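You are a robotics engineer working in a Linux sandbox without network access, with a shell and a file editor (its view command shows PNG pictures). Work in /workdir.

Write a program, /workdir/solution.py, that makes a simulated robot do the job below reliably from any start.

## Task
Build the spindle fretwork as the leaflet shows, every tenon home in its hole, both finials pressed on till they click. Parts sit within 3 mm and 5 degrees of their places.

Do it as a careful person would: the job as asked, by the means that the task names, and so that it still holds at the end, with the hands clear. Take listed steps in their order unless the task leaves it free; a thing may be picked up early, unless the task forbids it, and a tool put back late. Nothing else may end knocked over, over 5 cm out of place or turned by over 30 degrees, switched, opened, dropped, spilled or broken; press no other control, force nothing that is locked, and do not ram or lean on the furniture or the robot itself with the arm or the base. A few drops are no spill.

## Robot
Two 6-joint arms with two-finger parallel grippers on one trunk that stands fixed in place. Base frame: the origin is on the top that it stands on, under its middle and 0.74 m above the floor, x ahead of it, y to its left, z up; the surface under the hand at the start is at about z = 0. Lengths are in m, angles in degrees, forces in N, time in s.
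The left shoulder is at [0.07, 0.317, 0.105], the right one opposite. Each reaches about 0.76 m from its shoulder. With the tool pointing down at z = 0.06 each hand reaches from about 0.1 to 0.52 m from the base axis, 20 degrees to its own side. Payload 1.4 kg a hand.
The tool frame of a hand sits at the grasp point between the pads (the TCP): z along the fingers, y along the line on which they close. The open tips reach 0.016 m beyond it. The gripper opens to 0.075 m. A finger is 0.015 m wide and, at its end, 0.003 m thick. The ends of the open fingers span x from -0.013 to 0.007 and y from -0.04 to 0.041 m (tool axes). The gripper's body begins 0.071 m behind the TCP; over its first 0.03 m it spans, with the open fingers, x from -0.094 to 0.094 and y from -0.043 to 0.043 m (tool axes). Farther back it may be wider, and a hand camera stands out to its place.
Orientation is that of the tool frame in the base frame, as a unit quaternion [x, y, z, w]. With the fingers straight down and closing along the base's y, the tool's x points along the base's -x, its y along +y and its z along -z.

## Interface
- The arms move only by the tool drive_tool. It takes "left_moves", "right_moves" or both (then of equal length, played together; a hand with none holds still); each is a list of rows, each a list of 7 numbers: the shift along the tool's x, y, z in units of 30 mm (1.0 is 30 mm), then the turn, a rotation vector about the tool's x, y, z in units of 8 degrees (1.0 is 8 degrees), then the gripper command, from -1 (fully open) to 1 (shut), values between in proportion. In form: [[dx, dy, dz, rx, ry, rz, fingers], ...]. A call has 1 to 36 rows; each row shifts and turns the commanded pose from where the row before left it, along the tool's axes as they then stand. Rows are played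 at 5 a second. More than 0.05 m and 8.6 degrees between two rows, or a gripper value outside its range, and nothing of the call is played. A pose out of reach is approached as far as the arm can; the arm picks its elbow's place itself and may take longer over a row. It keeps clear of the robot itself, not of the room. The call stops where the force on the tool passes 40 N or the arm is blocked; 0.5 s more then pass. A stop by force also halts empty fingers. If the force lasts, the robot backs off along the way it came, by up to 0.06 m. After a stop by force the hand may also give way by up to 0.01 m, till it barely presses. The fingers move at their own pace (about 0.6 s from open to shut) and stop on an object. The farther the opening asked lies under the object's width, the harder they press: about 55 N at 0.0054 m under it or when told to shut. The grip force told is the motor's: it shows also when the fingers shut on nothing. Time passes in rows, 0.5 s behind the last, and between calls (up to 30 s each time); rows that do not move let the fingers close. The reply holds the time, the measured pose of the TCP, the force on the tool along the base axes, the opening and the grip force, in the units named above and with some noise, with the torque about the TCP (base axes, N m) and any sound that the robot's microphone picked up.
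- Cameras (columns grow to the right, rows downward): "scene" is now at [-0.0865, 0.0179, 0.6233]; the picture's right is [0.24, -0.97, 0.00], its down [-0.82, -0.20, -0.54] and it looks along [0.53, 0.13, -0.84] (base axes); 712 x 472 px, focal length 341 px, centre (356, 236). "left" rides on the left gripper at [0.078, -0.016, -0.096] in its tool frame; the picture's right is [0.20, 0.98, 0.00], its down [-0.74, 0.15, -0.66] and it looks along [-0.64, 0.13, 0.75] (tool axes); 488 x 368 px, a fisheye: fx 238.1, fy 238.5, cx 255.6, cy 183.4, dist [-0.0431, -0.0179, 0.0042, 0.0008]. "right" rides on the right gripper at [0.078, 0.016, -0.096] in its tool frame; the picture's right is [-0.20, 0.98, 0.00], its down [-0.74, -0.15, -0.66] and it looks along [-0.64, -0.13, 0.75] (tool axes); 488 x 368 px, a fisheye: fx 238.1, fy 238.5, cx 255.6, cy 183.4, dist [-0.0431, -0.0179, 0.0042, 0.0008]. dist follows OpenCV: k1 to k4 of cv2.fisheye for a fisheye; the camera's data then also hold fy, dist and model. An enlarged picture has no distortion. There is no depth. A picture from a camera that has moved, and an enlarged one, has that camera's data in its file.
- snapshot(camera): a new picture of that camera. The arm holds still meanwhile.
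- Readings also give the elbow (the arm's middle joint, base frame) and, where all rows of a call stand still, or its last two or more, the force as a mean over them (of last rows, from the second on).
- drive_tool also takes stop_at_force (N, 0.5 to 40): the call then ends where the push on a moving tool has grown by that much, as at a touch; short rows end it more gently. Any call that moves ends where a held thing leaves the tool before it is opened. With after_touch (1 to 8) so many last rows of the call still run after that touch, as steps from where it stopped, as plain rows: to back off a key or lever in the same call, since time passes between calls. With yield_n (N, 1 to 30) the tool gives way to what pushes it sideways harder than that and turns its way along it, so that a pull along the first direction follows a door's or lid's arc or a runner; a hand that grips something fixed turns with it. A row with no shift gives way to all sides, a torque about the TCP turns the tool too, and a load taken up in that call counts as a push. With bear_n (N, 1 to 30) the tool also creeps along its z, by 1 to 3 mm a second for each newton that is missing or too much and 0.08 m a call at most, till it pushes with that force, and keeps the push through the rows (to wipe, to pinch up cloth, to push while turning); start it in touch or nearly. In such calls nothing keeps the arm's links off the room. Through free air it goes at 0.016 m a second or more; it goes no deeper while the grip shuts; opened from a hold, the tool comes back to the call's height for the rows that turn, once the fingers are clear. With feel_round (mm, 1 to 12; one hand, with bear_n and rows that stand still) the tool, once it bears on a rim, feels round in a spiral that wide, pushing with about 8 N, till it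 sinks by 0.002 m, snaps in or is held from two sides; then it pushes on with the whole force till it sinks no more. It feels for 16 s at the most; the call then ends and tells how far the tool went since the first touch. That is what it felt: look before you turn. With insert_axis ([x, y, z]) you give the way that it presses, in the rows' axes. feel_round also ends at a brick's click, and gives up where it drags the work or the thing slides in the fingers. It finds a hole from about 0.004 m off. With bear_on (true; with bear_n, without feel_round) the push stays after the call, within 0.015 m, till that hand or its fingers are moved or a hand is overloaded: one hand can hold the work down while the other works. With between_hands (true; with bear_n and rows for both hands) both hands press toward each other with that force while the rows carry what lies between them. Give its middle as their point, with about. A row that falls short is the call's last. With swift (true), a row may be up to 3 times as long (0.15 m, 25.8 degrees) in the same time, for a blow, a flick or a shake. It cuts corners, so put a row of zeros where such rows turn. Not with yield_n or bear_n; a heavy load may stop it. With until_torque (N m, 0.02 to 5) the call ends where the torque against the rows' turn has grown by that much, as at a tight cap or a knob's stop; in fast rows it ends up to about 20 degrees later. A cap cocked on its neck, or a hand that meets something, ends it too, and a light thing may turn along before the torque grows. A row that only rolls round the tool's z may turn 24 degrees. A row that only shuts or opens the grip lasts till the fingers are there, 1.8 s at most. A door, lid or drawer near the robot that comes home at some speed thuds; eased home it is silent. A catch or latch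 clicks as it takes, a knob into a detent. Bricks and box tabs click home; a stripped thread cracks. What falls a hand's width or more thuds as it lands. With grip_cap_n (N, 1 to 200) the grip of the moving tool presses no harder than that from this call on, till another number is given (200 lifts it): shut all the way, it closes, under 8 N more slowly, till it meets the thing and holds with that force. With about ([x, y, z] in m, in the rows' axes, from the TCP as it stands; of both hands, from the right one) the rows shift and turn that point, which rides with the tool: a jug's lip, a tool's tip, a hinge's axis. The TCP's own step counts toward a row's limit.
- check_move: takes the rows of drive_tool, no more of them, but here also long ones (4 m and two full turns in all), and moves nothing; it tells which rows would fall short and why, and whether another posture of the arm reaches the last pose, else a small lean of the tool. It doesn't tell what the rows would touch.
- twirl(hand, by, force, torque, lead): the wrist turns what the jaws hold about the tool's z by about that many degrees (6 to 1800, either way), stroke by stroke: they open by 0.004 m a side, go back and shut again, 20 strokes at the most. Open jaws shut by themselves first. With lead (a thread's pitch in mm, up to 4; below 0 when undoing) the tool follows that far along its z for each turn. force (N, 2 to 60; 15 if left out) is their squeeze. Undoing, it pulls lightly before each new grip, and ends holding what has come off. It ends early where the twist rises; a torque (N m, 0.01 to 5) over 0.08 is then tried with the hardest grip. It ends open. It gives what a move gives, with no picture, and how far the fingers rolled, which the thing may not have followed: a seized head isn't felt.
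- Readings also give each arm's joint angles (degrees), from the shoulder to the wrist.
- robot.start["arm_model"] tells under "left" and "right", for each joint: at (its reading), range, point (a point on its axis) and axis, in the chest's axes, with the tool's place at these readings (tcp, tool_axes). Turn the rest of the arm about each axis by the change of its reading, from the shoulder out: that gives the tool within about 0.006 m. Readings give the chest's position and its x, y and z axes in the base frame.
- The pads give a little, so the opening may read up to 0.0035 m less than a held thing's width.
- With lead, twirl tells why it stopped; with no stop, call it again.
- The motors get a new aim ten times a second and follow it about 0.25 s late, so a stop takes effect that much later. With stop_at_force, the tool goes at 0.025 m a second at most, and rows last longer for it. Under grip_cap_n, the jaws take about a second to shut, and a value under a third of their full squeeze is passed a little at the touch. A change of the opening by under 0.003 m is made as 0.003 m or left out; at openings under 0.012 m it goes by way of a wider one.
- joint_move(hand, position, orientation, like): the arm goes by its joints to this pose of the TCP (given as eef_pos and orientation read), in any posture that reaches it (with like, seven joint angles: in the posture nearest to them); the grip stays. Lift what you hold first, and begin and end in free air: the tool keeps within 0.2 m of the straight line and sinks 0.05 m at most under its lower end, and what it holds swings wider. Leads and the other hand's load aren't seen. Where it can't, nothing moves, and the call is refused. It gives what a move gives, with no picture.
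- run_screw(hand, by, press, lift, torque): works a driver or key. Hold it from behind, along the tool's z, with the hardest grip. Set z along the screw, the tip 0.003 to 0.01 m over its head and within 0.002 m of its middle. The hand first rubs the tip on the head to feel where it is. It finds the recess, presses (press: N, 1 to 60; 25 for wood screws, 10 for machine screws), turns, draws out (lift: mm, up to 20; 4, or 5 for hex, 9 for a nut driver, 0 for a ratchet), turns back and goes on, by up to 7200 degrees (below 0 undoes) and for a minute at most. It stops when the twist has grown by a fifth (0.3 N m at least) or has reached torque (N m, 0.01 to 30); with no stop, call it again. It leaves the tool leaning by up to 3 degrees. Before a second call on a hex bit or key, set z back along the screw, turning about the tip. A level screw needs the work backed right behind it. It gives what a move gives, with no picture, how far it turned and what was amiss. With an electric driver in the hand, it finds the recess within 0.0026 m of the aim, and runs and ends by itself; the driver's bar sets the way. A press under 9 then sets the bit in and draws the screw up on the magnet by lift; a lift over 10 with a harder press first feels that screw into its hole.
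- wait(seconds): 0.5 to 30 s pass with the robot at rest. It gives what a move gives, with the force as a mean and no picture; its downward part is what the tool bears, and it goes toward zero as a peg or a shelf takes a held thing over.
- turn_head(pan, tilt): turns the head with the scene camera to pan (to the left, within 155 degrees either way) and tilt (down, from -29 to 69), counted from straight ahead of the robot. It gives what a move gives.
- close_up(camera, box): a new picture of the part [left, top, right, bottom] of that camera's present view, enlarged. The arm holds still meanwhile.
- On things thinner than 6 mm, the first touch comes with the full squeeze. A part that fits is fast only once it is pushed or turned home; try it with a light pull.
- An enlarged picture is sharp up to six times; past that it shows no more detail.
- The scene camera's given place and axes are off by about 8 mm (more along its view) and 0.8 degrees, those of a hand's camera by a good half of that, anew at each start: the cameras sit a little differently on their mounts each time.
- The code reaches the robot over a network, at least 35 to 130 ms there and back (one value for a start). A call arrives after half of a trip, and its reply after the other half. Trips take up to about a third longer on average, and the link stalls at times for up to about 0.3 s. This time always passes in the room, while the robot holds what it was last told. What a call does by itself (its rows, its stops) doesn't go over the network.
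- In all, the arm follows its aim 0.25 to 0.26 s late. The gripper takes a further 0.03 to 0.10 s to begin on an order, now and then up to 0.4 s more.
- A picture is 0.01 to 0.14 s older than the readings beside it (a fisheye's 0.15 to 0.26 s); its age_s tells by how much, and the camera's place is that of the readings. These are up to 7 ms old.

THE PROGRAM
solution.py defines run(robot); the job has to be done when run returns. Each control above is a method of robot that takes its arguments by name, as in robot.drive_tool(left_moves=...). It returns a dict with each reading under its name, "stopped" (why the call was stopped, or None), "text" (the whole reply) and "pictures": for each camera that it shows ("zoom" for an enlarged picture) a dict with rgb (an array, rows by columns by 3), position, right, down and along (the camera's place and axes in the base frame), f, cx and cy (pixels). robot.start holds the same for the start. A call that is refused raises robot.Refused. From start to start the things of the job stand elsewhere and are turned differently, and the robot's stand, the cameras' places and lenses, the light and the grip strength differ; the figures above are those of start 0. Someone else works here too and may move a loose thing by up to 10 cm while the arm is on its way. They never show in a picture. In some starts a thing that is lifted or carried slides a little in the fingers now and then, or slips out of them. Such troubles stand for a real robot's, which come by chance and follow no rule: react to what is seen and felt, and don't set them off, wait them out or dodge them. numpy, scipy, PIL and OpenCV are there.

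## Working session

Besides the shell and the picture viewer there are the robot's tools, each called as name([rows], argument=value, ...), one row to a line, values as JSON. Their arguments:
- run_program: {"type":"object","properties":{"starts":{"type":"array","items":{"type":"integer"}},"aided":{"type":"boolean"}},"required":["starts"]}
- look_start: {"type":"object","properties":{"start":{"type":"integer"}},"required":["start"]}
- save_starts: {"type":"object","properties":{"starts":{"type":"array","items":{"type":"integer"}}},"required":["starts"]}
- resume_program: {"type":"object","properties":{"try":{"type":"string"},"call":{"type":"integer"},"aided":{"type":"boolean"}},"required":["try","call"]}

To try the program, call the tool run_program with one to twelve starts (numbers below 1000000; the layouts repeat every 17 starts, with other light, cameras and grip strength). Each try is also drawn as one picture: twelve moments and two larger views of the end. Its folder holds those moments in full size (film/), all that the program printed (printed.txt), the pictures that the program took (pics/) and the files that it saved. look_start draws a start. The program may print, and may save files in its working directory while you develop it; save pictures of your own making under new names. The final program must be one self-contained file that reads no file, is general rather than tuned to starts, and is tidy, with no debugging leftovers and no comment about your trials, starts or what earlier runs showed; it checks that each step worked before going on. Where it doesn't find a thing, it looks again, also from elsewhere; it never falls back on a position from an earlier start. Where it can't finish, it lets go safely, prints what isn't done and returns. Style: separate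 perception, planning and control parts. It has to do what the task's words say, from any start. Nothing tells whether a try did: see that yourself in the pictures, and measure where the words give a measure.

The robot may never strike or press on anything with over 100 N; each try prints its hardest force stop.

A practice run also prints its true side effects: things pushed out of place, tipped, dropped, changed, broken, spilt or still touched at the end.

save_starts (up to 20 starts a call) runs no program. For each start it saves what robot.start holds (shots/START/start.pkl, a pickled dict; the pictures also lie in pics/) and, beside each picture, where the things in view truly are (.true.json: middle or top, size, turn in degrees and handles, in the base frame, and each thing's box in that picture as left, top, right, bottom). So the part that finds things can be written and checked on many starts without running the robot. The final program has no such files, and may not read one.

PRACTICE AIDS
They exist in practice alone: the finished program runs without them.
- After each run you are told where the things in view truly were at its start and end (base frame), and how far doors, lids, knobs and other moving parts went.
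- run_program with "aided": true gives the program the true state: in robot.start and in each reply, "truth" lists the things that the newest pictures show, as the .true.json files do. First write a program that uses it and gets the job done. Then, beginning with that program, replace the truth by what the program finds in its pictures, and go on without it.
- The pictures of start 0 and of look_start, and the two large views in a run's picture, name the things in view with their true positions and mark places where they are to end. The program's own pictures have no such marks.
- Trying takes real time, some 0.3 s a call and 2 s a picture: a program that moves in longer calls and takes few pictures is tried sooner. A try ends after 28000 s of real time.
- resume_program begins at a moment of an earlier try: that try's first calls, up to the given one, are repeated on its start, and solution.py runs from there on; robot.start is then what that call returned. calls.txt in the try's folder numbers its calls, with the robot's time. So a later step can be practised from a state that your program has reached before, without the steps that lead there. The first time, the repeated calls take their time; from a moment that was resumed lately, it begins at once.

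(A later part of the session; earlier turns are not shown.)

```bash
cd /workdir; cat src/d_plan.py
```

```text
# ======================================================================================
# Planning
# ======================================================================================

class Trouble(Exception):
    """A step did not go as planned; it may be tried anew."""


BACK_OFF = 45 * MM
STEP_BACK = 25 * MM
HOVER = 7 * MM


class Fence:
    """The space known to be free of other things: over the kit, widening upward, and high up round the arms' feet."""

    CEILING = 0.63
    DISCS = np.array([(x, y * sign) for x, y in ((0.06, 0.3), (-0.14, 0.38)) for sign in (-1, 1)])

    def __init__(self, ground):
        feet = [arm_foot(side)[:2] for side in SIDES]
        self.sides = ConvexHull(np.array(ground + feet)).equations if ground else None

    def distance(self, points):
        """How far inside the points are."""
        flat, z = points[:, :2], points[:, 2]
        inside = np.minimum(0.27 - cdist(flat, self.DISCS).min(1), z - 0.2)
        if self.sides is not None:
            inside = np.maximum(inside, 15 * MM + 0.3 * z - (flat @ self.sides[:, :2].T + self.sides[:, 2]).max(1))
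        return np.minimum(inside, self.CEILING - z)


class Obstacles:
    """What one arm, with a given finger gap and whatever it holds, has to keep clear of."""

    def __init__(self, world, arm, gap, loaded=True, ignore=()):
        self.arm, self.gap, self.fence = arm, gap, Fence(world.ground)
        self.failures = [tool for failed, tool in world.failures if failed is arm]
        held = world.riders(arm)
        self.load = np.zeros((0, 4))
        for thing in held if loaded else ():
            balls = thing.shape.spheres()
            self.load = np.r_[self.load, np.c_[carry(relative(arm, thing), balls[:, :3]), balls[:, 3]]]
        self.solids = [(thing.shape, thing.pose()) for thing in world.things if thing not in held and thing not in ignore]
        self.solids += [(other.body(PARKED[side]), np.eye(4)) for side, other in world.arms.items() if other is not arm]
        self.solids.append((POLE, np.eye(4)))

    def add(self, shape, T):
        self.solids.append((shape, T))
        return self

    def clearance(self, joints, table_factor=1.0):
        """For each posture, the least distance to anything (up to 40 mm) and how far the arm is inside the fence."""
        centres, radii = self.arm.balls_at(joints, self.gap, self.load)
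        trunk = len(LINK_BALLS[0]) + len(LINK_BALLS[1])
        hand = trunk + len(LINK_BALLS[2]) + len(LINK_BALLS[3])
        own = np.linalg.norm(centres[:, hand::3, None] - centres[:, None, :trunk], axis=3) - radii[hand::3, None] - radii[:trunk]
        fenced = self.fence.distance(centres[:, trunk:].reshape(-1, 3)).reshape(len(centres), -1) - radii[trunk:]
        centres, radii = centres[:, len(LINK_BALLS[0]) + 2:], radii[len(LINK_BALLS[0]) + 2:]
        points, radii = centres.reshape(-1, 3), np.tile(radii, len(centres))
        room = np.minimum(table_factor * (points[:, 2] - radii), 40 * MM)
        for shape, T in self.solids:
            near = ((points - carry(T, shape.middle)) ** 2).sum(1) < (shape.reach + radii + 40 * MM) ** 2
            if near.any():
                room[near] = np.minimum(room[near], shape.distance(carry(inverse(T), points[near])) - radii[near])
        return np.array([np.minimum(room.reshape(len(centres), -1).min(1), own.min((1, 2)) + 5 * MM), fenced.min(1)])


def joint_travel(change):
    """Roughly how far (m) the hand moves with a change of posture."""
    return np.linalg.norm(change * [0.45, 0.45, 0.4, 0.35, 0.3, 0.2], axis=-1)


def between(a, b, step):
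    return np.linspace(a, b, 2 + int(joint_travel(b - a) / step))


def plan_route(obstacles, start, goal, rng):
    """Postures from start to goal between which the arm can move freely, with a wide berth if there is room for it."""
    route = find_route(obstacles, start, goal, rng, 22 * MM, 1200) or find_route(obstacles, start, goal, rng, 10 * MM, 4000)
    if route is None:
        raise Trouble("no free way for the %s arm" % obstacles.arm.side)
    return route


def find_route(obstacles, start, goal, rng, berth, attempts):
    """Grows two random trees together; the clearance asked for rises from what the ends have to the berth."""
    ends, side = np.array([start, goal]), obstacles.arm.side
    tight, least_room = obstacles.clearance(ends), min(joint_room(side, ends).min() - 0.01, 0)

    def free(a, b):
        path = between(a, b, 10 * MM)
        away = joint_travel(path[:, None] - ends)
        needed = (tight[:, None] - [[[1.5 * MM]], [[5 * MM]]] + berth * np.maximum(away - 0.02, 0) / 0.15).min(2)
        needed = np.minimum(needed, [[berth], [0]])
        return (joint_room(side, path) >= least_room).all() and (obstacles.clearance(path) >= needed).all()

    def nearest(tree, posture):
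        return tree[joint_travel(np.array([branch[-1] for branch in tree]) - posture).argmin()]

    def draw(tree, hard):
        """A posture to grow toward: roughly on the way, a step upward from one in the tree, or tucked in or raised high."""
        sample = start + rng.random() * (goal - start) + rng.normal((0, -12, -15, 0, 0, 0), (20, 20, 25, 25, 20, 25)) * DEG
        if rng.random() < 0.35:
            tool = tool_pose(side, tree[-1 - int(len(tree) * rng.random() ** 2)][-1]) @ pose(rot_exp(rng.normal(0, 6 * DEG, 3)))
            raised = joints_for(side, shifted(tool, rng.normal(0.035 * UP, 0.015)))
            return sample if raised is None else raised
        if hard and rng.random() < 0.5:
            sample[1:] = (TUCKED if rng.random() < 0.75 else RAISED)[1:] + rng.normal(0, 3, 5) * DEG
        return sample

    if free(start, goal):
        return [start, goal]
    trees = [[start]], [[goal]]
    for attempt in range(attempts):
        grown, other = trees[attempt % 2], trees[1 - attempt % 2]
        sample = draw(grown, attempt > 40)
        branch = nearest(grown, sample)
        tip = branch[-1] + (sample - branch[-1]) * min(1, rng.uniform(0.03, 0.2) / joint_travel(sample - branch[-1]))
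        if free(branch[-1], tip):
            grown.append(branch + [tip])
            for meeting in (nearest(other, tip), other[-1]):
                if free(tip, meeting[-1]):
                    route = grown[-1] + meeting[::-1]
                    return shorten(route[::-1] if attempt % 2 else route, free)
    return None


def shorten(route, free):
    route = [route[0]] + [posture for a, b in zip(route, route[1:]) for posture in between(a, b, 0.06)[1:]]
    short, at = [route[0]], 0
    while at < len(route) - 1:
        at = next((k for k in range(len(route) - 1, at + 1, -1) if free(route[at], route[k])), at + 1)
        short.append(route[at])
    return short


class Grip:
    """A way to hold a part: a point of it (mm) lies between the pads, depth beyond the TCP; the tilt counts from its z."""

    def __init__(self, point, depth, tilt_deg, width, merit, roll_deg=0, pinch=True):
        self.contact = np.array([0 if pinch else 4, 0, depth]) * MM
        self.tool = pose(rot_y(np.pi - tilt_deg * DEG) @ rot_z(roll_deg * DEG), np.array(point) * MM) @ pose(p=-self.contact)
        self.tilt, self.width, self.merit, self.pinch = tilt_deg * DEG, width * MM, merit, pinch
        self.opening = self.width + (16 if pinch else 7) * MM


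def grips_for(kind):
    """A little tilt keeps the soft wrist right above the part; much tilt is for parts that lie on their side."""
    if kind == "top rail":
        return [Grip((along, 0, 9), 9.5, tilt, 40, -abs(along) / 40 - abs(tilt) / 60)
                for along in range(-125, 126, 25) for tilt in (-32, -20, 10, 20, 32)]
    steep = (55, 62, 70, 80, 90, -90, -80, -70)
    if kind == "finial":
        return [Grip((0, 0, 7), 6.5, tilt, 24, -abs(abs(tilt) - 70) / 25) for tilt in steep]
    if kind == "ball":
        return [Grip((0, 0, 0), 5.5, tilt, 29, -abs(tilt - 22) / 15) for tilt in (12, 16, 20, 25, 30, 36, 45, *steep[:5])]
    height, width = {"post": (112, 28), "spindle": (119, 14)}.get(kind, (114, 10))
    return ([Grip((0, 0, height), 0, tilt, width, -abs(tilt - 14) / 12) for tilt in (12, 16, 20, 25, 30, 38)]
            + [Grip((0, 0, height), 5 if kind == "post" else 11, tilt, width, -3 - abs(tilt) / 30) for tilt in steep])


# Further places by which a lying rod can be held: height and width (mm).
WAISTS = {"post": ((13, 28), (65, 24.8)), "spindle": ((6, 17.6), (40, 23), (96, 18)),
          "low dowel": ((4, 17.6), (55, 10), (85, 10)), "high dowel": ((4, 17.6), (40, 13), (90, 10))}


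def spare_grips(kind):
    """Further grips that will do for moving a part to a better spot; a finial can also be held end to end."""
    if kind == "ball":
        return [Grip((0, 0, 0), 5.5, tilt, 29, -1) for tilt in (-45, -30, -20, -10, 0, 6)]
    if kind in RODS:
        return [Grip((0, 0, height), max(16.5 - width / 2, 5), tilt, width, -4 - abs(height - 60) / 40 - abs(abs(tilt) - 90) / 30)
                for height, width in WAISTS[kind] for tilt in (-115, -90, -65, 65, 90, 115)]
    if kind == "top rail":
        return []
    depths = ((7, 0), (11, -1.5))
    return ([Grip((0, 0, 7), depth, sign * tilt, 24, merit - abs(tilt - 90) / 40)
             for depth, merit in depths for tilt in range(48, 136, 7) for sign in (-1, 1)]
            + [Grip((0, 0, 20.5), depth, 90, 41, merit - 2, roll) for depth, merit in depths for roll in (-90, 90)])


def presses_for(part):
    """Ways to bear on a part on its seat; a ball is pushed by the finger tips astride its dowel, tilted to clear the palm."""
    kind = part.kind
    if kind == "ball":
        least = 28 if part.parent.kind == "low dowel" else 11
        return [Grip((0, 0, 13), 16.5, least + more, 12.5, -more / 4, pinch=False) for more in range(0, 16, 3)]
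    if kind == "top rail":
        return [Grip((along, 0, 9), 9.5, tilt, 40, -abs(tilt) / 20) for along in range(-125, 126, 25) for tilt in (-20, 10, 20, 32)]
    height, width = {"finial": (22, 24), "post": (112, 28), "spindle": (119, 14)}.get(kind, (126, 10))
    return [Grip((0, 0, height), 0, tilt, width, -abs(tilt - 11) / 4) for tilt in (9, 11, 13, 15, 17, 20, 24, 30)]


def twins(kind):
    """The turns that leave a part looking the same."""
    turns = [pose(rot_z(a * DEG)) for a in range(0, 360, 180 if kind == "top rail" else 10)]
    return turns + [turn @ pose(rot_x(np.pi)) for turn in turns] if kind == "ball" else turns


def backed_off(tool, distance=BACK_OFF):
    return shifted(tool, -distance * tool[:3, 2])


def approach(tool):
    return [tool, backed_off(tool, BACK_OFF / 2), backed_off(tool)]


def best_station(obstacles, ways, least=1.5 * MM, bonus=lambda number: 0):
    """Of several ways (lists of tool poses), the roomiest that is unlike those that failed: (merit, its number), or None."""
    arm, numbers, postures = obstacles.arm, [], []
    for number, way in enumerate(ways):
        joints = list(itertools.takewhile(lambda found: found is not None, map(arm.joints_at, way)))
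        if len(joints) == len(way):
            numbers.append(number)
            postures.append(joints)
    if not numbers:
        return None
    postures = np.array(postures)
    room = joint_room(arm.side, postures).min(1)
    usable = room > (1 * DEG if least else -1 * DEG)
    if not usable.any():
        return None
    numbers, postures, room = np.array(numbers)[usable], postures[usable], room[usable]
    clearance, fenced = obstacles.clearance(postures.reshape(-1, 6), 4.0).reshape(2, len(postures), -1).min(2)
    merit = (-6 * np.exp(-clearance / (4 * MM)) - 2 * np.exp(-room / (3 * DEG)) + np.minimum(fenced, 0) / (15 * MM)
             - (postures[:, 0, 4] / (45 * DEG)) ** 2 - 0.4 * (postures[:, 0, 5] / (90 * DEG)) ** 2)
    merit += [bonus(k) - sum(5 * np.exp(-stride(ways[k][0], tool) / 0.12) for tool in obstacles.failures) for k in numbers]
    merit[clearance < least] = -np.inf
    return (merit.max(), numbers[merit.argmax()]) if np.isfinite(merit.max()) else None


class Seat:
    """Where a part belongs: a place on its base, entered from above over the stroke (mm) and let go of at the slack."""

    def __init__(self, kind, base, place, stroke, slack=0.0):
        self.kind, self.base, self.place = kind, base, place
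        self.stroke, self.slack, self.unknowns = stroke * MM, slack * MM, base.unknowns

    def pose(self):
        return self.base.pose() @ self.place

    def error_of(self, part):
        """The pose of a part in this seat's frame, without such turns as leave it looking the same."""
        T = relative(self, part)
        if part.kind == "top rail":
            return T @ pose(rot_z(np.pi if T[0, 0] < 0 else 0))
        return pose(rot_onto(UP, T[:3, 2]) if part.kind in RODS else None, T[:3, 3])

    def heights_of(self, part):
        """How far a part, or each end of a rail, stands above this seat."""
        return carry(self.error_of(part), part.ends() * [1, 1, 0])[:, 2]

    def height_of(self, part):
        return self.heights_of(part).max()

    def lean_of(self, part):
        """How far the tip of a rod stands aside from where the top rail is to meet it."""
        return np.linalg.norm(carry(self.error_of(part), 143 * MM * UP)[:2]) if part.kind in RODS else 0.0

    def tool_at(self, plan):
        """The tool's pose for pressing a part, shifted to where that part is now."""
        point = carry(plan.tool, plan.grip.contact)
        return self.pose() @ shifted(plan.tool, carry(self.error_of(plan.part), point) - point)

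    def tool_for(self, part, height, like):
        """The tool's pose, turned as little as can be from like, that has a held part at a height above this seat."""
        held, goal = part.place.value, self.pose()
        R = like[:3, :3] @ held[:3, :3]
        for axis in (2, 0) if isinstance(part.shape, Bar) else (2,):
            R = rot_onto(R[:, axis], goal[:3, axis] * np.sign(R[:, axis] @ goal[:3, axis])) @ R
        return pose(R, goal[:3, 3] + height * (UP if self.base is TABLE else goal[:3, 2])) @ inverse(held)


# The leaflet's steps: each part and the hole of the bottom rail that it goes into or over.
STEPS = (("post", 1), ("post", 7), ("spindle", 3), ("spindle", 5), ("low dowel", 2), ("low dowel", 6), ("high dowel", 4),
         ("ball", 2), ("ball", 4), ("ball", 6), ("top rail", 4), ("finial", 1), ("finial", 7))
ROD_IN_HOLE = {hole: kind for kind, hole in STEPS if kind in RODS}
COLLARS = {"low dowel": 30, "high dowel": 72}


def seat_for(world, kind, hole):
    """The seat of a step, or None while what it rests on is missing."""
    rails = world.all_of("bottom rail")
    if not rails:
        return None
    if kind in RODS:
        return Seat(kind, rails[0], pose(p=rails[0].shape.holes[hole - 1]), 19)
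    if kind == "top rail":
        return Seat(kind, rails[0], pose(p=154 * MM * UP), 30)
    rod = occupant(world, seat_for(world, ROD_IN_HOLE[hole], hole))
    if rod is None:
        return None
    if kind == "finial":
        return Seat(kind, rod, pose(p=148 * MM * UP), 12, 3.5)
    collar = COLLARS[rod.kind]
    return Seat(kind, rod, pose(p=(collar + 13) * MM * UP), 143 - collar, 98 - collar)


def occupant(world, seat):
    parts = world.all_on(seat.base) if seat else []
    return next((part for part in parts if part.kind == seat.kind and np.linalg.norm(relative(seat, part)[:2, 3]) < 15 * MM), None)


def open_steps(world):
    parts = [occupant(world, seat_for(world, *step)) for step in STEPS]
    return [step for step, part in zip(STEPS, parts) if part is None or not part.home]


def foreseen(world, step):
    """The world as it will be when that step is due."""
    later, steps = copy.copy(world), STEPS[:STEPS.index(step)]
    used = [part for kind, _ in steps if kind != step[0] for part in world.free_parts(kind)]
    later.things = [thing for thing in world.things if thing not in used]
    for seat in (seat_for(later, *earlier) for earlier in steps):
        if occupant(later, seat) is None:
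            later.things.append(Thing(seat.kind, seat.base, Unknown(seat.place, 0)))
    return later


class Plan:
    """One arm's way to go about a part: the grip and the tool's pose in the frame of the part or of its seat."""

    def __init__(self, arm, part, grip, tool, merit):
        self.arm, self.part, self.grip, self.tool, self.merit = arm, part, grip, tool, merit


def best_plan(plans):
    return max(filter(None, plans), key=lambda plan: plan.merit, default=None)


def plan_taking(world, arm, part, start, grip):
    """The best way to take up a part that lies at the pose start with this grip, or None."""
    tools = [turn @ grip.tool for turn in twins(part.kind) if (start @ turn @ grip.tool)[2, 2] < -0.3]
    obstacles = Obstacles(world, arm, grip.opening, loaded=False, ignore=[part]).add(part.shape, start)
    best = best_station(obstacles, [approach(start @ tool) for tool in tools])
    return best and Plan(arm, part, grip, tools[best[1]], best[0])


def plan_leaving(world, arm, part, seat, grip, tool):
    """The best way to seat a part that is held like that (the tool's pose in the part's frame), or None."""
    released = shifted(seat.pose(), seat.slack * UP)
    tools, ways = [], []
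    for turned in (turn @ tool for turn in twins(part.kind)):
        hover = arm.joints_at(shifted(seat.pose() @ turned, (seat.stroke + HOVER) * UP))
        if hover is not None and joint_room(arm.side, hover) > 2 * DEG:
            tools.append(turned)
            ways.append(approach(released @ turned))
    obstacles = Obstacles(world, arm, grip.opening, loaded=False, ignore=[part]).add(part.shape, released)
    best = best_station(obstacles, ways)
    return best and Plan(arm, part, grip, tools[best[1]], best[0])


def plan_transfer(world, arm, part, start, seat, grips):
    """The best way for this arm to take a part from the pose start so that it can bring it to the seat, or None."""
    plans = []
    for grip in grips:
        take = plan_taking(world, arm, part, start, grip)
        leave = take and plan_leaving(world, arm, part, seat, grip, take.tool)
        if leave:
            plans.append(Plan(arm, part, grip, take.tool, grip.merit + take.merit + leave.merit))
    return best_plan(plans)


def plan_pressing(world, arm, part, seat):
    """The best way for this arm to press a part from where it is down into its seat, or None."""
    plans, touched = [], [part, part.parent] if part.kind == "ball" else [part]
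    heights = np.maximum(seat.heights_of(part), 0)
    start, along = shifted(seat.pose(), heights.max() * UP), 0.7 * part.ends()[:, 0] @ heights / (heights.sum() + 2 * MM)
    for grip in presses_for(part):
        tools = [turn @ grip.tool for turn in twins(part.kind) if turn[2, 2] > 0]
        ways = [[T @ tool for T in (seat.pose(), blend(seat.pose(), start, 0.5), start)]
                + [backed_off(T @ tool, STEP_BACK) for T in (seat.pose(), start)] for tool in tools]
        best = best_station(Obstacles(world, arm, grip.opening, ignore=touched), ways,
                            bonus=lambda k: -abs(carry(tools[k], grip.contact)[0] - along) / (40 * MM))
        if best:
            plans.append(Plan(arm, part, grip, tools[best[1]], grip.merit + best[0]))
    return best_plan(plans)


def free_holes(world, rack):
    return [hole for hole in rack.shape.holes
            if all(np.linalg.norm(rod.place.value[:2, 3] - hole[:2]) > 10 * MM for rod in world.all_on(rack))]


def rests_for(world, part, slack=0):
    """Seats in which a part can be put aside: free holes of the racks for a rod, then the roomiest spots on the table."""
    racks = world.all_of("rack") if part.kind in RODS else []
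    others = [thing for thing in world.things if thing is not part and thing.parent is TABLE]
    fence, balls, spots, rng = Fence(world.ground), part.shape.spheres(), [], np.random.default_rng(0)
    for spot, yaw in itertools.product(WORK_AREA[8::12, ::12].reshape(-1, 3), range(0, 1 if part.kind == "ball" else 360, 45)):
        if part.kind == "top rail":
            T = pose(rot_z(yaw * DEG), spot)
        else:
            T = resting(part.kind, spot, 0 if part.kind == "ball" else 90 * DEG, yaw * DEG, 0, 0)[1]
        points = carry(T, balls[:, :3])
        room = min([fence.distance(points).min() + 10 * MM, POLE.distance(points).min() - 30 * MM]
                   + [np.linalg.norm(points - arm_foot(side) * [1, 1, 0], axis=1).min() - 0.11 for side in SIDES]
                   + [thing.shape.distance(carry(inverse(thing.pose()), points)).min() for thing in others]) - balls[:, 3].max()
        if room > 22 * MM:
            spots.append((min(room, 50 * MM) + 10 * MM * rng.random(), Seat(part.kind, TABLE, T, 12 + slack, slack)))
    return ([Seat(part.kind, rack, pose(p=hole), 19) for rack in racks for hole in free_holes(world, rack)]
            + [seat for _, seat in sorted(spots, key=lambda spot: -spot[0])])


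def ease_of_taking(world, part):
    """The merit of the best way to take up a part at all; the search ends at an easy one."""
    ease = -np.inf
    for arm, grip in itertools.product(world.arms.values(), grips_for(part.kind) + spare_grips(part.kind)):
        plan = plan_taking(world, arm, part, part.pose(), grip) if ease < -3 else None
        ease = max(ease, plan.merit) if plan else ease
    return ease


def plan_relay(world, later, part, seat):
    """Where to put a part now so that it can be taken anew for its seat in the later world: (first plan, rest), or None."""
    def best_few(plans):
        return sorted(filter(None, plans), key=lambda plan: -plan.merit - plan.grip.merit)[:3]

    grips, takes, leaves, choices = grips_for(part.kind), [], [], []
    for arm in world.arms.values():
        takes += best_few(plan_taking(world, arm, part, part.pose(), grip) for grip in grips + spare_grips(part.kind))
        leaves += best_few(plan_leaving(later, arm, part, seat, grip, grip.tool) for grip in grips)
    for rest in rests_for(world, part) if takes and leaves else ():
        seconds = [(plan_taking(later, leave.arm, part, rest.pose(), leave.grip), leave) for leave in leaves]
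        seconds = [(take.merit + leave.merit + leave.grip.merit, leave.arm) for take, leave in seconds if take]
        for take in takes if len(seconds) >= min(3, len(leaves)) else ():
            first = plan_leaving(world, take.arm, part, rest, take.grip, take.tool)
            if first:
                second = max(merit + (arm is take.arm) for merit, arm in seconds)
                choices.append((take.grip.merit + take.merit + first.merit + second + take.arm.learnt, take, rest))
        if len({rest for _, _, rest in choices}) >= 12:
            break
    return max(choices, key=lambda choice: choice[0])[1:] if choices else None


def plan_viewpoint(world, arm, target, swing_deg, tilt_deg, distance, lowest=0.24):
    """A posture, as near to the wish as can be, in which the hand's camera sees the target ahead of the fingers."""
    eye, outward = world.cameras[arm.side].mount.value[:3, 3], target - arm_foot(arm.side)
    obstacles, choices = Obstacles(world, arm, arm.gap), []
    for swing, tilt, away, aside in itertools.product(range(-75, 76, 15), range(15, 66, 10), np.arange(0.2, 0.6, 0.05), (0, 18)):
        R = rot_z(np.arctan2(outward[1], outward[0]) + swing * DEG) @ rot_y(np.pi - tilt * DEG)
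        tool = pose(R, target - R @ (eye + away * rot_y(-(aside + 4) * DEG)[:, 2]))
        joints = arm.joints_at(tool) if tool[2, 3] >= lowest else None
        if joints is not None and joint_room(arm.side, joints) > 3 * DEG:
            wish = np.array([(swing - swing_deg) / 20, (tilt - tilt_deg) / 20, (away - distance) / 0.08, 1 - aside / 18])
            choices.append((wish @ wish, joints))
    for _, joints in sorted(choices, key=lambda choice: choice[0]):
        if (obstacles.clearance(joints)[:, 0] > (35 * MM, 0)).all():
            return joints
    return None
```

```bash
cd /workdir; cat src/e_control.py src/f2_handling.py src/g_job.py
```

```text
# ======================================================================================
# Control
# ======================================================================================

ROW_SHIFT, ROW_TURN, MOST_ROWS = 30 * MM, 8 * DEG, 36
FAINT_FORCE, CLEAR_FORCE, FORCE_STEP = 3.0, 5.0, 2.5
SINKING = 0.22 * MM  # how much lower than it is the tool reads for each newton that it bears


class Hand:
    """Moves one arm and its fingers. Poses handed to it are true poses of the tool in the table's frame."""

    def __init__(self, robot, world, side):
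        self.robot, self.world, self.side = robot, world, side
        self.arm, self.camera = world.arms[side], world.cameras[side]
        self.fingers, self.reply, self.snaps, self.rng = -1.0, robot.start, 0, np.random.default_rng(0)
        self.errand, self.risen = None, False

    def held(self):
        return next(iter(self.world.all_on(self.arm)), None)

    def play(self, readings, rest=1, start=None, **options):
        """Drives from the present reading through further ones, a row each, and rests for some rows."""
        poses = [self.arm.reading() if start is None else start] + list(readings)
        changes = [pose_log(inverse(a) @ b) for a, b in zip(poses, poses[1:])] + [np.zeros(6)] * rest
        rows = [[*map(float, change / np.repeat([ROW_SHIFT, ROW_TURN], 3)), self.fingers] for change in changes]
        for first in range(0, len(rows), MOST_ROWS):
            try:
                self.reply = self.robot.drive_tool(**{self.side + "_moves": rows[first:first + MOST_ROWS]}, **options)
            except self.robot.Refused as refusal:
                raise Trouble("a move was refused: %s" % refusal) from refusal
            for arm in self.world.arms.values():
                arm.moved_to(arm.read_tool(self.reply))
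                arm.gap = self.reply[arm.side + "_finger_gap"]
            self.snaps += any(word in self.reply["text"].partition("heard")[2] for word in ("snap", "click"))
            if self.reply["stopped"]:
                raise Trouble("the %s arm was stopped: %s" % (self.side, self.reply["stopped"]))

    def set_fingers(self, gap):
        order = float(np.clip(1 - 2 * gap / WIDEST_GAP, -1, 1))
        if order != self.fingers:
            self.fingers = order
            self.play([], rest=3)

    def reading_at(self, T):
        joints = self.arm.joints_at(T)
        if joints is None or joint_room(self.side, joints) < -1.5 * DEG:
            raise Trouble("the %s arm cannot reach that pose" % self.side)
        return tool_pose(self.side, joints)

    def glide(self, T, step=8 * MM, rest=1):
        """Goes straight to a pose nearby."""
        start, end = self.arm.reading(), self.reading_at(T)
        count = 1 + int(stride(start, end) / step)
        self.play([blend(start, end, k / count) for k in range(1, count + 1)], rest)

    def miss(self, T, point):
        """How far a point that rides on the tool is from where pose T would have it."""
        return carry(self.arm.pose(), point) - carry(T, point)

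    def force(self):
        """The upward force on the tool, as the motors tell it."""
        return self.reply.get(self.side + "_mean force", self.reply[self.side + "_ft_force"])[2]

    def settle(self, T, tolerance=0.7 * MM, points=((0, 0, 0),), step=8 * MM):
        """Glides to a pose and makes up for what the soft joints fall short of, unless something is in the way."""
        for _ in range(4):
            self.glide(T, step)
            if np.linalg.norm(self.miss(T, points) * [1, 1, 0.5], axis=1).max() < tolerance or self.force() > 7:
                break

    def give(self, point):
        """How far each joint yields to a newton of upward force at a point of the tool."""
        lever = self.arm.reading()[:3, :3] @ point
        return joint_levers(self.side, self.arm.joints) @ np.r_[UP, np.cross(lever, UP)] / JOINT_STIFFNESS

    def reaim(self, aim, new_aim):
        """Changes the posture that the joints aim at, which under load is not the one they have."""
        new_aim = np.clip(new_aim, LOWEST - 2 * DEG, HIGHEST + 2 * DEG)
        poses = tool_pose(self.side, between(aim, new_aim, 3 * MM))
        self.play(poses[1:], 3, poses[0])
        return new_aim

    def push(self, seated, points, end, firm, most):
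        """Lowers points of the tool toward a height above where the pose seated has them, and tells the height reached.

        It stops at a snap, at the force most, when it slips aside, or near the end once the force is by firm above that of
        sliding. To raise the force, the soft joints are aimed as far beyond their places as an upright load bends them back."""
        self.play([], rest=3)
        idle, snaps, height = self.force(), self.snaps, self.miss(seated, points)[:, 2].max()
        step, more, drag, aim, patience = 1.5 * MM, 0.0, 0.0, self.arm.joints, 4
        for _ in range(50):
            goal = joints_for(self.side, self.reading_at(shifted(seated, (height - step) * UP)))
            give = self.give(np.mean(points, axis=0))
            aim = self.reaim(aim, aim + goal - self.arm.joints - give * min(more, 2.5 * DEG / np.linalg.norm(give)))
            miss, before = self.miss(seated, points), height
            height, aside = miss[:, 2].max(), np.linalg.norm(miss[:, :2], axis=1).max()
            force = self.force() - idle if self.force() - idle > FAINT_FORCE else 0.0
            lag = self.arm.reading()[2, 3] - tool_pose(self.side, aim + give * force)[2, 3]
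            if force > most or lag > (10 + force) * MM or aside > 12 * MM or self.snaps > snaps:
                break
            if patience < 4 or height < end + 2 * MM and force > drag + firm or height + SINKING * force < end - 1.5 * MM:
                if aside < 1.3 * MM or not force or not patience:
                    break
                step, more, patience = 0.0, 0.0, patience - 1
            elif before - height > max(0.6 * step, 1 * MM):
                drag = force if height > end + 3 * MM else drag
                step, more = min(max(1.5 * step, 1.5 * MM), 8 * MM, max(height - end + 1 * MM, 1.5 * MM)), 0.0
            else:
                step, more = (0.0, FORCE_STEP) if force > CLEAR_FORCE else (1.5 * MM, 0.0)
        if force or lag > 2 * MM:
            self.reaim(aim, self.arm.joints)
        return height + SINKING * force

    def withdraw(self, shift):
        """Shifts the tool that far, or as far as the arm can."""
        for share in (1, 0.75, 0.5, 0.25):
            T = shifted(self.arm.pose(), share * shift)
            joints = self.arm.joints_at(T)
            if joints is not None and joint_room(self.side, joints) > -1 * DEG:
                return self.glide(T, 6 * MM)

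    def back_off(self, distance=BACK_OFF):
        self.withdraw(-distance * self.arm.pose()[:3, 2])

    def follow(self, route, obstacles):
        """Goes along a route of postures, slowly at its corners and where it is tight."""
        legs = [between(a, b, 3 * MM) for a, b in zip(route, route[1:])]
        path = np.concatenate([legs[0][:1]] + [leg[1:] for leg in legs])
        poses = tool_pose(self.side, path)
        way = np.r_[0, np.cumsum([stride(a, b) for a, b in zip(poses, poses[1:])])]
        corners = way[np.r_[0, np.cumsum([len(leg) - 1 for leg in legs])]]
        pace = np.clip(obstacles.clearance(path)[0], 8 * MM, 32 * MM)
        pace = np.minimum(pace, np.sqrt((5 * MM) ** 2 + 14 * MM * np.abs(way[:, None] - corners).min(1)))
        times = np.r_[0, np.cumsum(np.diff(way) / pace[1:])]
        ticks = np.linspace(0, times[-1], 2 + int(times[-1]))[1:]
        self.play(tool_pose(self.side, np.array([np.interp(ticks, times, joint) for joint in path.T]).T))

    def travel_to(self, joints):
        if joint_travel(joints - self.arm.joints) > 5 * MM:
            obstacles = Obstacles(self.world, self.arm, self.arm.gap)
            self.follow(plan_route(obstacles, self.arm.joints, joints, self.rng), obstacles)

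    def travel(self, T):
        self.errand = T
        self.travel_to(joints_for(self.side, self.reading_at(T)))

    def park(self):
        if joint_travel(PARKED[self.side] - self.arm.joints) > 30 * MM:
            self.travel_to(PARKED[self.side])

    def rise(self):
        """From the starting pose straight up, leaning the tool as the wrist needs it, to above all parts."""
        if not self.risen:
            start, wrist, self.risen = self.arm.reading(), heading(self.arm.joints[0] + np.pi / 2), True
            self.play([pose(rot_exp(-wrist * np.interp(z, (0.14, 0.27), (0, 30 * DEG))) @ start[:3, :3], [*start[:2, 3], z])
                       for z in np.linspace(start[2, 3], 0.27, 12)[1:]])


# ======================================================================================
# Control: handling the parts
# ======================================================================================

ENTRY = 4 * MM
NUDGES = np.array([(0, 0), (0, 0), (2, 0), (-2, 0), (0, 2), (0, -2)]) * MM


class Handling:
    """Takes parts up, seats them and presses them home, watching them all the way."""

    def __init__(self, survey):
        self.survey, self.world, self.eyes, self.scene = survey, survey.world, survey.eyes, survey.scene
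        self.belief, self.grip, self.origin = survey.world.belief, None, None

    def sight_loose(self, hand, part):
        """Checks on a part that is about to be taken."""
        view = self.eyes.shoot(hand.camera, part.outline(), 15 * MM)
        if view is not None:
            self.eyes.observe_setting(view, hand.camera, part.parent, part)
            leeways = [slid(part, 2, 3), slid(part, 7, 10)] if part.parent is TABLE else [LEANING, spread(1, 2)]
            if self.eyes.observe(view, hand.camera, part, leeways):
                return
        self.survey.doubt(part)
        raise Trouble("the %s is not where it was" % part.kind)

    def sight_held(self, hand, part, base=TABLE):
        """Finds how a part sits in the fingers and where the base under it is.

        The scene camera helps out where the hand's own fails, and with the top rail and the finials, of which that sees little."""
        self.belief.loosen(part.place, in_fingers(part, 0.3, 0.3))
        leeways, held, setting = [in_fingers(part, 3, 3), in_fingers(part, 10, 8), in_fingers(part, 16, 22)], [], []
        for camera in (hand.camera, self.scene):
            below = base is not TABLE and (base.kind in RODS or camera is self.scene)
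            view = self.eyes.shoot(camera, np.r_[part.outline(), base.outline(90 * MM)] if below else part.outline(), 15 * MM)
            if view is not None:
                held.append(self.eyes.observe(view, camera, part, () if verdict(held) else leeways))
                setting.append(self.eyes.observe_setting(view, camera, base, part))
            if verdict(held) and verdict(setting) and (base is TABLE or part.kind not in ("top rail", "finial")):
                return
        if verdict(setting) is False:
            raise Trouble("what the %s goes onto is not where it was" % part.kind)
        if verdict(held) is False or not verdict(held) and base is TABLE:
            raise Trouble("the %s is not in the fingers as it should be" % part.kind)

    def pick(self, hand, plan):
        part, base, self.grip = plan.part, plan.part.parent, plan.grip
        hand.set_fingers(plan.grip.opening)
        hand.travel(backed_off(part.pose() @ plan.tool))
        self.sight_loose(hand, part)
        if not best_station(Obstacles(self.world, hand.arm, plan.grip.opening - MM), [approach(part.pose() @ plan.tool)], 0):
            raise Trouble("the way to the %s is not free" % part.kind)
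        hand.glide(backed_off(part.pose() @ plan.tool, 18 * MM))
        self.sight_loose(hand, part)
        hand.settle(part.pose() @ plan.tool, 1 * MM, step=5 * MM)
        hand.set_fingers(0)
        if not -4.5 * MM < hand.arm.gap - plan.grip.width < 1.5 * MM:
            raise Trouble("the fingers missed the %s" % part.kind)
        held, self.origin = inverse(plan.tool), Seat(part.kind, base, part.place.value, 12 if base is TABLE else 19)
        self.belief.set_down(part, hand.arm, held, respread(spread((1.5, 0.4, 1.5), (0.7, 2, 0.7)), held))
        self.lift_clear(hand, part, 0 if base is TABLE else base.shape.size[2])
        self.shake_up(base)

    def lift_clear(self, hand, part, level):
        """Raises a held part till it is seen to hang above that level."""
        for _ in range(3):
            hand.withdraw(max(level + 12 * MM - part.outline()[:, 2].min(), 8 * MM) * UP)
            self.sight_held(hand, part)
            if part.outline()[:, 2].min() > level + 4 * MM:
                return
        raise Trouble("the %s does not come clear" % part.kind)

    def line_up(self, hand, part, seat, like):
        """Brings the leading points of a held part right above where they go in."""
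        for attempt in range(6):
            self.sight_held(hand, part, seat.base)
            aim, points = seat.tool_for(part, seat.stroke + 4 * MM, like), carry(part.place.value, part.ends())
            miss = np.linalg.norm(hand.miss(aim, points)[:, :2], axis=1).max()
            doubt = np.sqrt(np.trace(self.belief.predict(seat, part)[1][:2, :2]))
            if seat.base is TABLE or attempt and max(miss, doubt - 0.5 * MM) < (0.6 + 0.35 * attempt) * MM:
                return
            hand.settle(aim, 0.6 * MM, points)
        raise Trouble("the %s cannot be lined up with its place" % part.kind)

    def enter(self, hand, part, seat, like):
        """Feels a held part a little way into its seat; gives the tool's pose that would have it home and the points that bear."""
        across = unit(like[:3, 1] * [1, 1, 0])
        for attempt, nudge in enumerate(NUDGES @ [np.cross(across, UP), across]):
            self.line_up(hand, part, seat, like)
            seated = shifted(seat.tool_for(part, seat.stroke, like), nudge - seat.stroke * UP)
            points = carry(part.place.value, part.ends()) if part.kind == "top rail" else [self.grip.contact]
            if hand.push(seated, points, seat.stroke - ENTRY, np.inf, 11 if attempt else 7) < seat.stroke - ENTRY + 0.5 * MM:
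                return seated, points
            hand.glide(seat.tool_for(part, seat.stroke + HOVER, like))
        raise Trouble("the %s does not go into its place" % part.kind)

    def put(self, hand, seat, plan):
        """Carries the held part to its seat, lowers it in and lets go; a top rail that stands on a rod's tip is lifted off again."""
        part, like = plan.part, seat.pose() @ plan.tool
        hand.travel(seat.tool_for(part, seat.stroke + HOVER, like))
        seated, points = self.enter(hand, part, seat, like)
        snaps, balked = hand.snaps, False
        try:
            hand.push(seated, points, seat.slack, 4, 6 if seat.base is TABLE else 22)
            if part.kind == "top rail" and seat.base is not TABLE and part.balks < 2:
                self.belief.loosen(part.place, in_fingers(part, 2, 2))
                self.sight_held(hand, part, seat.base)
                balked = seat.height_of(part) > 8 * MM
        finally:
            part.clicked, part.balks = hand.snaps > snaps, part.balks + balked
            if not balked:
                self.let_go(hand, part, seat.base)
        if balked:
            self.lift_clear(hand, part, seat.pose()[2, 3] + seat.stroke)
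        elif seat.base is not TABLE:
            self.inspect(hand.camera, part, seat)

    def let_go(self, hand, part, base):
        hand.set_fingers(self.grip.opening)
        self.belief.hand_over(part, base)
        self.belief.loosen(part.place, slid(part, 2, 4) + spread(1, 2) if base is TABLE else spread(0.5, 0.5))
        self.shake_up(base)
        hand.back_off()

    def shake_up(self, base):
        """Allows for what the touch of a hand may have done to the base and to what it stands on."""
        while base is not TABLE:
            self.belief.loosen(base.place, slid(base, 1, 0.4) if base.parent is TABLE else 0.1 * LEANING)
            base = base.parent

    def inspect(self, camera, part, seat):
        """Looks how a part stands on its seat, with the scene camera too if need be; tells as Eyes.gauge does."""
        way = np.concatenate([carry(shifted(seat.pose(), height * UP) @ inverse(part.pose()), part.outline())
                              for height in (0, seat.stroke)])
        sightings = []
        for camera in (self.scene, camera) if part.kind == "top rail" else (camera, self.scene):
            view = not verdict(sightings) and self.eyes.shoot(camera, way, 20 * MM)
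            if view:
                self.eyes.observe_setting(view, camera, seat.base, part)
                sightings.append(self.judge(view, camera, part, seat))
        return verdict(sightings)

    def judge(self, view, camera, part, seat):
        """Tells if a part is seen on its seat and notes if it is home; each press that it has had speaks for that."""
        seen, allowed = self.eyes.gauge(view, camera, part, seat), (1.7 + 0.6 * part.presses) * MM
        if seen is not None:
            low = seen and seat.height_of(part) < allowed
            if low and part.kind in RODS:
                self.belief.bring_down(seat, part)
            upright = seat.lean_of(part) < allowed + 1.3 * MM
            part.home = low and upright and (part.kind != "finial" or part.clicked or part.presses >= 3)
        return seen

    def press(self, hand, seat, plan):
        """Bears on a part that is not home yet, upright: with the finger tips on a ball, else with the part in the grip."""
        part, grip, planned = plan.part, plan.grip, seat.tool_at(plan)
        hand.set_fingers(grip.opening)
        hand.travel(backed_off(planned, STEP_BACK))
        if self.inspect(hand.camera, part, seat) is False:
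            self.world.forget(part)
            raise Trouble("the %s is not in its place" % part.kind)
        if part.home or stride(planned, seat.tool_at(plan)) > 6 * MM:
            return
        hand.glide(backed_off(seat.tool_at(plan), STEP_BACK))
        hand.settle(shifted(seat.tool_at(plan), (0 if grip.pinch else 3 * MM) * UP), step=5 * MM)
        hand.set_fingers(0 if grip.pinch else grip.width)
        snaps, most = hand.snaps, min(29 + 3 * part.presses, 36)
        try:
            firm = most if part.kind == "finial" else 5 + 5 * part.presses
            hand.push(seat.pose() @ plan.tool, [grip.contact], 0, firm, most)
        finally:
            part.clicked, part.presses = part.clicked or hand.snaps > snaps, part.presses + 1
            hand.set_fingers(grip.opening)
            self.shake_up(seat.base)
            hand.back_off(STEP_BACK)
        self.inspect(hand.camera, part, seat)

    def get_clear(self, hand):
        """After a mishap: forgets a part that was lost and takes the hand away from whatever it is at."""
        if hand.held() is not None and hand.arm.gap < 4 * MM:
            self.world.forget(hand.held())
        if hand.held() is None and hand.fingers == 1:
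            hand.set_fingers(self.grip.opening)
        if Obstacles(self.world, hand.arm, hand.arm.gap).clearance(hand.arm.joints)[0, 0] < 6 * MM:
            hand.withdraw(25 * MM * (-hand.arm.pose()[:3, 2] if hand.held() is None else UP))


# ======================================================================================
# The job
# ======================================================================================

MOST_SETBACKS = 12
AWKWARD = -9


class Job:
    """Works through the leaflet, always on the first part that is not home."""

    def __init__(self, robot):
        self.survey = Survey(robot)
        self.world, self.handling, self.stuck_at = self.survey.world, Handling(self.survey), None

    def choose(self, plans_for):
        """The best of the plans that each arm can make, with a leaning to the arm at work; that arm is made ready."""
        def liking(plan):
            return plan.merit + plan.arm.learnt + (plan.arm is self.survey.hand.arm)

        arms = sorted(self.world.arms.values(), key=lambda arm: arm is not self.survey.hand.arm)
        plan = plans_for(arms[0])
        if plan is None or plan.merit < -3:
            plan = max(filter(None, (plan, plans_for(arms[1]))), key=liking, default=None)
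        if plan is None:
            return None
        known = plan.arm.learnt
        self.survey.use(plan.arm.side)
        return plan if known else self.choose(plans_for)

    def move_aside(self, part, seat, later):
        """Moves a part to a spot from which it is well brought to its seat in the later world; tells if there is one."""
        first, rest = plan_relay(self.world, later, part, seat) or (None, None)
        if first is not None:
            hand = self.survey.use(first.arm.side)
            self.handling.pick(hand, plan_transfer(self.world, hand.arm, part, part.pose(), rest, [first.grip]) or first)
            part.moved_aside = True
            self.put_down(hand, [rest])
        return first is not None

    def look_ahead(self):
        """Moves the balls and finials that the growing fretwork would put out of reach."""
        for step in (("ball", 4), ("finial", 1)):
            for part in self.world.free_parts(step[0]):
                later = foreseen(self.world, step)
                ease = ease_of_taking(later, part)
                if ease < -6 and not part.moved_aside and ease_of_taking(self.world, part) > ease + 2:
                    self.move_aside(part, seat_for(later, *step), later)

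    def fetch(self, seat):
        """Takes up a part for the seat; if no arm can well bring one there in one go, first moves one to a better spot."""
        parts, grips = self.world.free_parts(seat.kind), grips_for(seat.kind)
        if not parts:
            raise Trouble("no %s is to be found" % seat.kind)
        plan = self.choose(lambda arm: best_plan(plan_transfer(self.world, arm, part, part.pose(), seat, grips) for part in parts))
        for part in parts:
            if (plan is None or plan.merit < AWKWARD and not part.moved_aside) and self.move_aside(part, seat, self.world):
                return
        if plan is None:
            raise Trouble("no arm can bring a %s to its place" % seat.kind)
        self.handling.pick(self.survey.hand, plan)

    def put_down(self, hand, seats):
        """Puts the held part on the first of the seats that the arm can reach, else back where it came from, else aside."""
        def all_seats():
            yield from seats
            if self.handling.origin.base in (TABLE, *self.world.things):
                yield self.handling.origin
            for slack in (0, 6):
                yield from sorted(rests_for(self.world, part, slack),
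                                  key=lambda rest: (rest.base is TABLE, np.linalg.norm(rest.pose()[:3, 3] - part.middle())))

        part = hand.held()
        for seat in all_seats():
            plan = plan_leaving(self.world, hand.arm, part, seat, self.handling.grip, inverse(part.place.value))
            if plan is not None:
                self.handling.put(hand, seat, plan)
            if hand.held() is None:
                return
        raise Trouble("there is no place to put the %s" % part.kind)

    def finish(self, part, seat):
        if part.presses >= 6:
            raise Trouble("the %s does not go home" % part.kind)
        plan = self.choose(lambda arm: plan_pressing(self.world, arm, part, seat))
        if plan is None:
            raise Trouble("no arm can press the %s home" % part.kind)
        self.handling.press(self.survey.hand, seat, plan)

    def advance(self, kind, hole):
        """Does the next thing for one step."""
        seat, hand = seat_for(self.world, kind, hole), self.survey.hand
        part = occupant(self.world, seat)
        if hand.held() is not None:
            self.put_down(hand, [seat] if hand.held().kind == kind and part is None else [])
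        elif part is not None:
            self.finish(part, seat)
        elif kind != "top rail" or self.review()[:1] == [(kind, hole)]:
            self.fetch(seat)

    def review(self):
        """Checks that what has been built is still home and if the next part has dropped into its seat; gives the open steps."""
        self.survey.park()
        world, eyes, scene = self.world, self.survey.eyes, self.survey.scene
        rail, unseen = world.all_of("bottom rail")[0], []
        view = eyes.shoot(scene, np.r_[rail.outline(), rail.outline() + 0.19 * UP], 15 * MM)
        if view and eyes.observe(view, scene, rail, [slid(rail, 3, 2)]):
            for step in STEPS[-3:] if occupant(world, seat_for(world, *STEPS[-3])) else STEPS:
                seat = seat_for(world, *step)
                part = occupant(world, seat)
                if part is None:
                    self.try_seat(view, seat)
                    break
                if self.handling.judge(view, scene, part, seat) is False:
                    unseen.append((part, seat))
        for part, seat in unseen:
            camera = self.survey.view_from_hand(self.survey.sides_by_ease(part.middle())[0], part.middle(), 0, 55, 0.25)
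            if not (camera and self.handling.inspect(camera, part, seat)):
                world.forget(part)
        return open_steps(world)

    def try_seat(self, view, seat):
        """Looks whether a part that has gone missing is in this seat."""
        if seat is not None and len(self.world.all_of(seat.kind)) < KIT[seat.kind]:
            part = self.world.add(seat.kind, seat.base, seat.place, IN_HOLE)
            if not self.handling.judge(view, self.survey.scene, part, seat):
                self.world.forget(part)

    def get_ready(self):
        """At the start and after each setback: frees the hands and finds out how things stand."""
        for hand in self.survey.hands.values():
            hand.rise()
        if self.survey.hand is not None:
            self.handling.get_clear(self.survey.hand)
        self.survey.find_frame()
        self.review()
        self.survey.find_kit()
        if self.survey.hand.held() is None:
            self.look_ahead()

    def build(self):
        for _ in range(8 * len(STEPS)):
            steps = open_steps(self.world) or self.review()
            if not steps:
                return
            if steps != self.stuck_at:
                self.world.failures.clear()
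            self.advance(*steps[0])
        raise Trouble("the parts do not stay home")

    def note_setback(self):
        """From the second setback on the same step, the plans keep away from what has failed."""
        steps, hand = open_steps(self.world), self.survey.hand
        if steps == self.stuck_at and hand is not None and hand.errand is not None:
            self.world.failures.append((hand.arm, hand.errand))
        self.stuck_at = steps

    def wind_up(self):
        """Puts aside whatever is still held and takes the arms away."""
        hand = self.survey.hand
        if hand is not None:
            self.handling.get_clear(hand)
            if hand.held() is not None:
                self.put_down(hand, [])
        self.survey.park()

    def do(self):
        for _ in range(MOST_SETBACKS):
            try:
                self.get_ready()
                self.build()
                print("The fretwork is built.")
                return
            except Trouble as trouble:
                print("Setback: %s." % trouble)
                self.note_setback()
        try:
            self.wind_up()
        except Trouble as trouble:
            print("While winding up: %s." % trouble)
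        print("Not done: " + ", ".join("the %s at hole %d" % step for step in open_steps(self.world)))


def run(robot):
    Job(robot).do()
```

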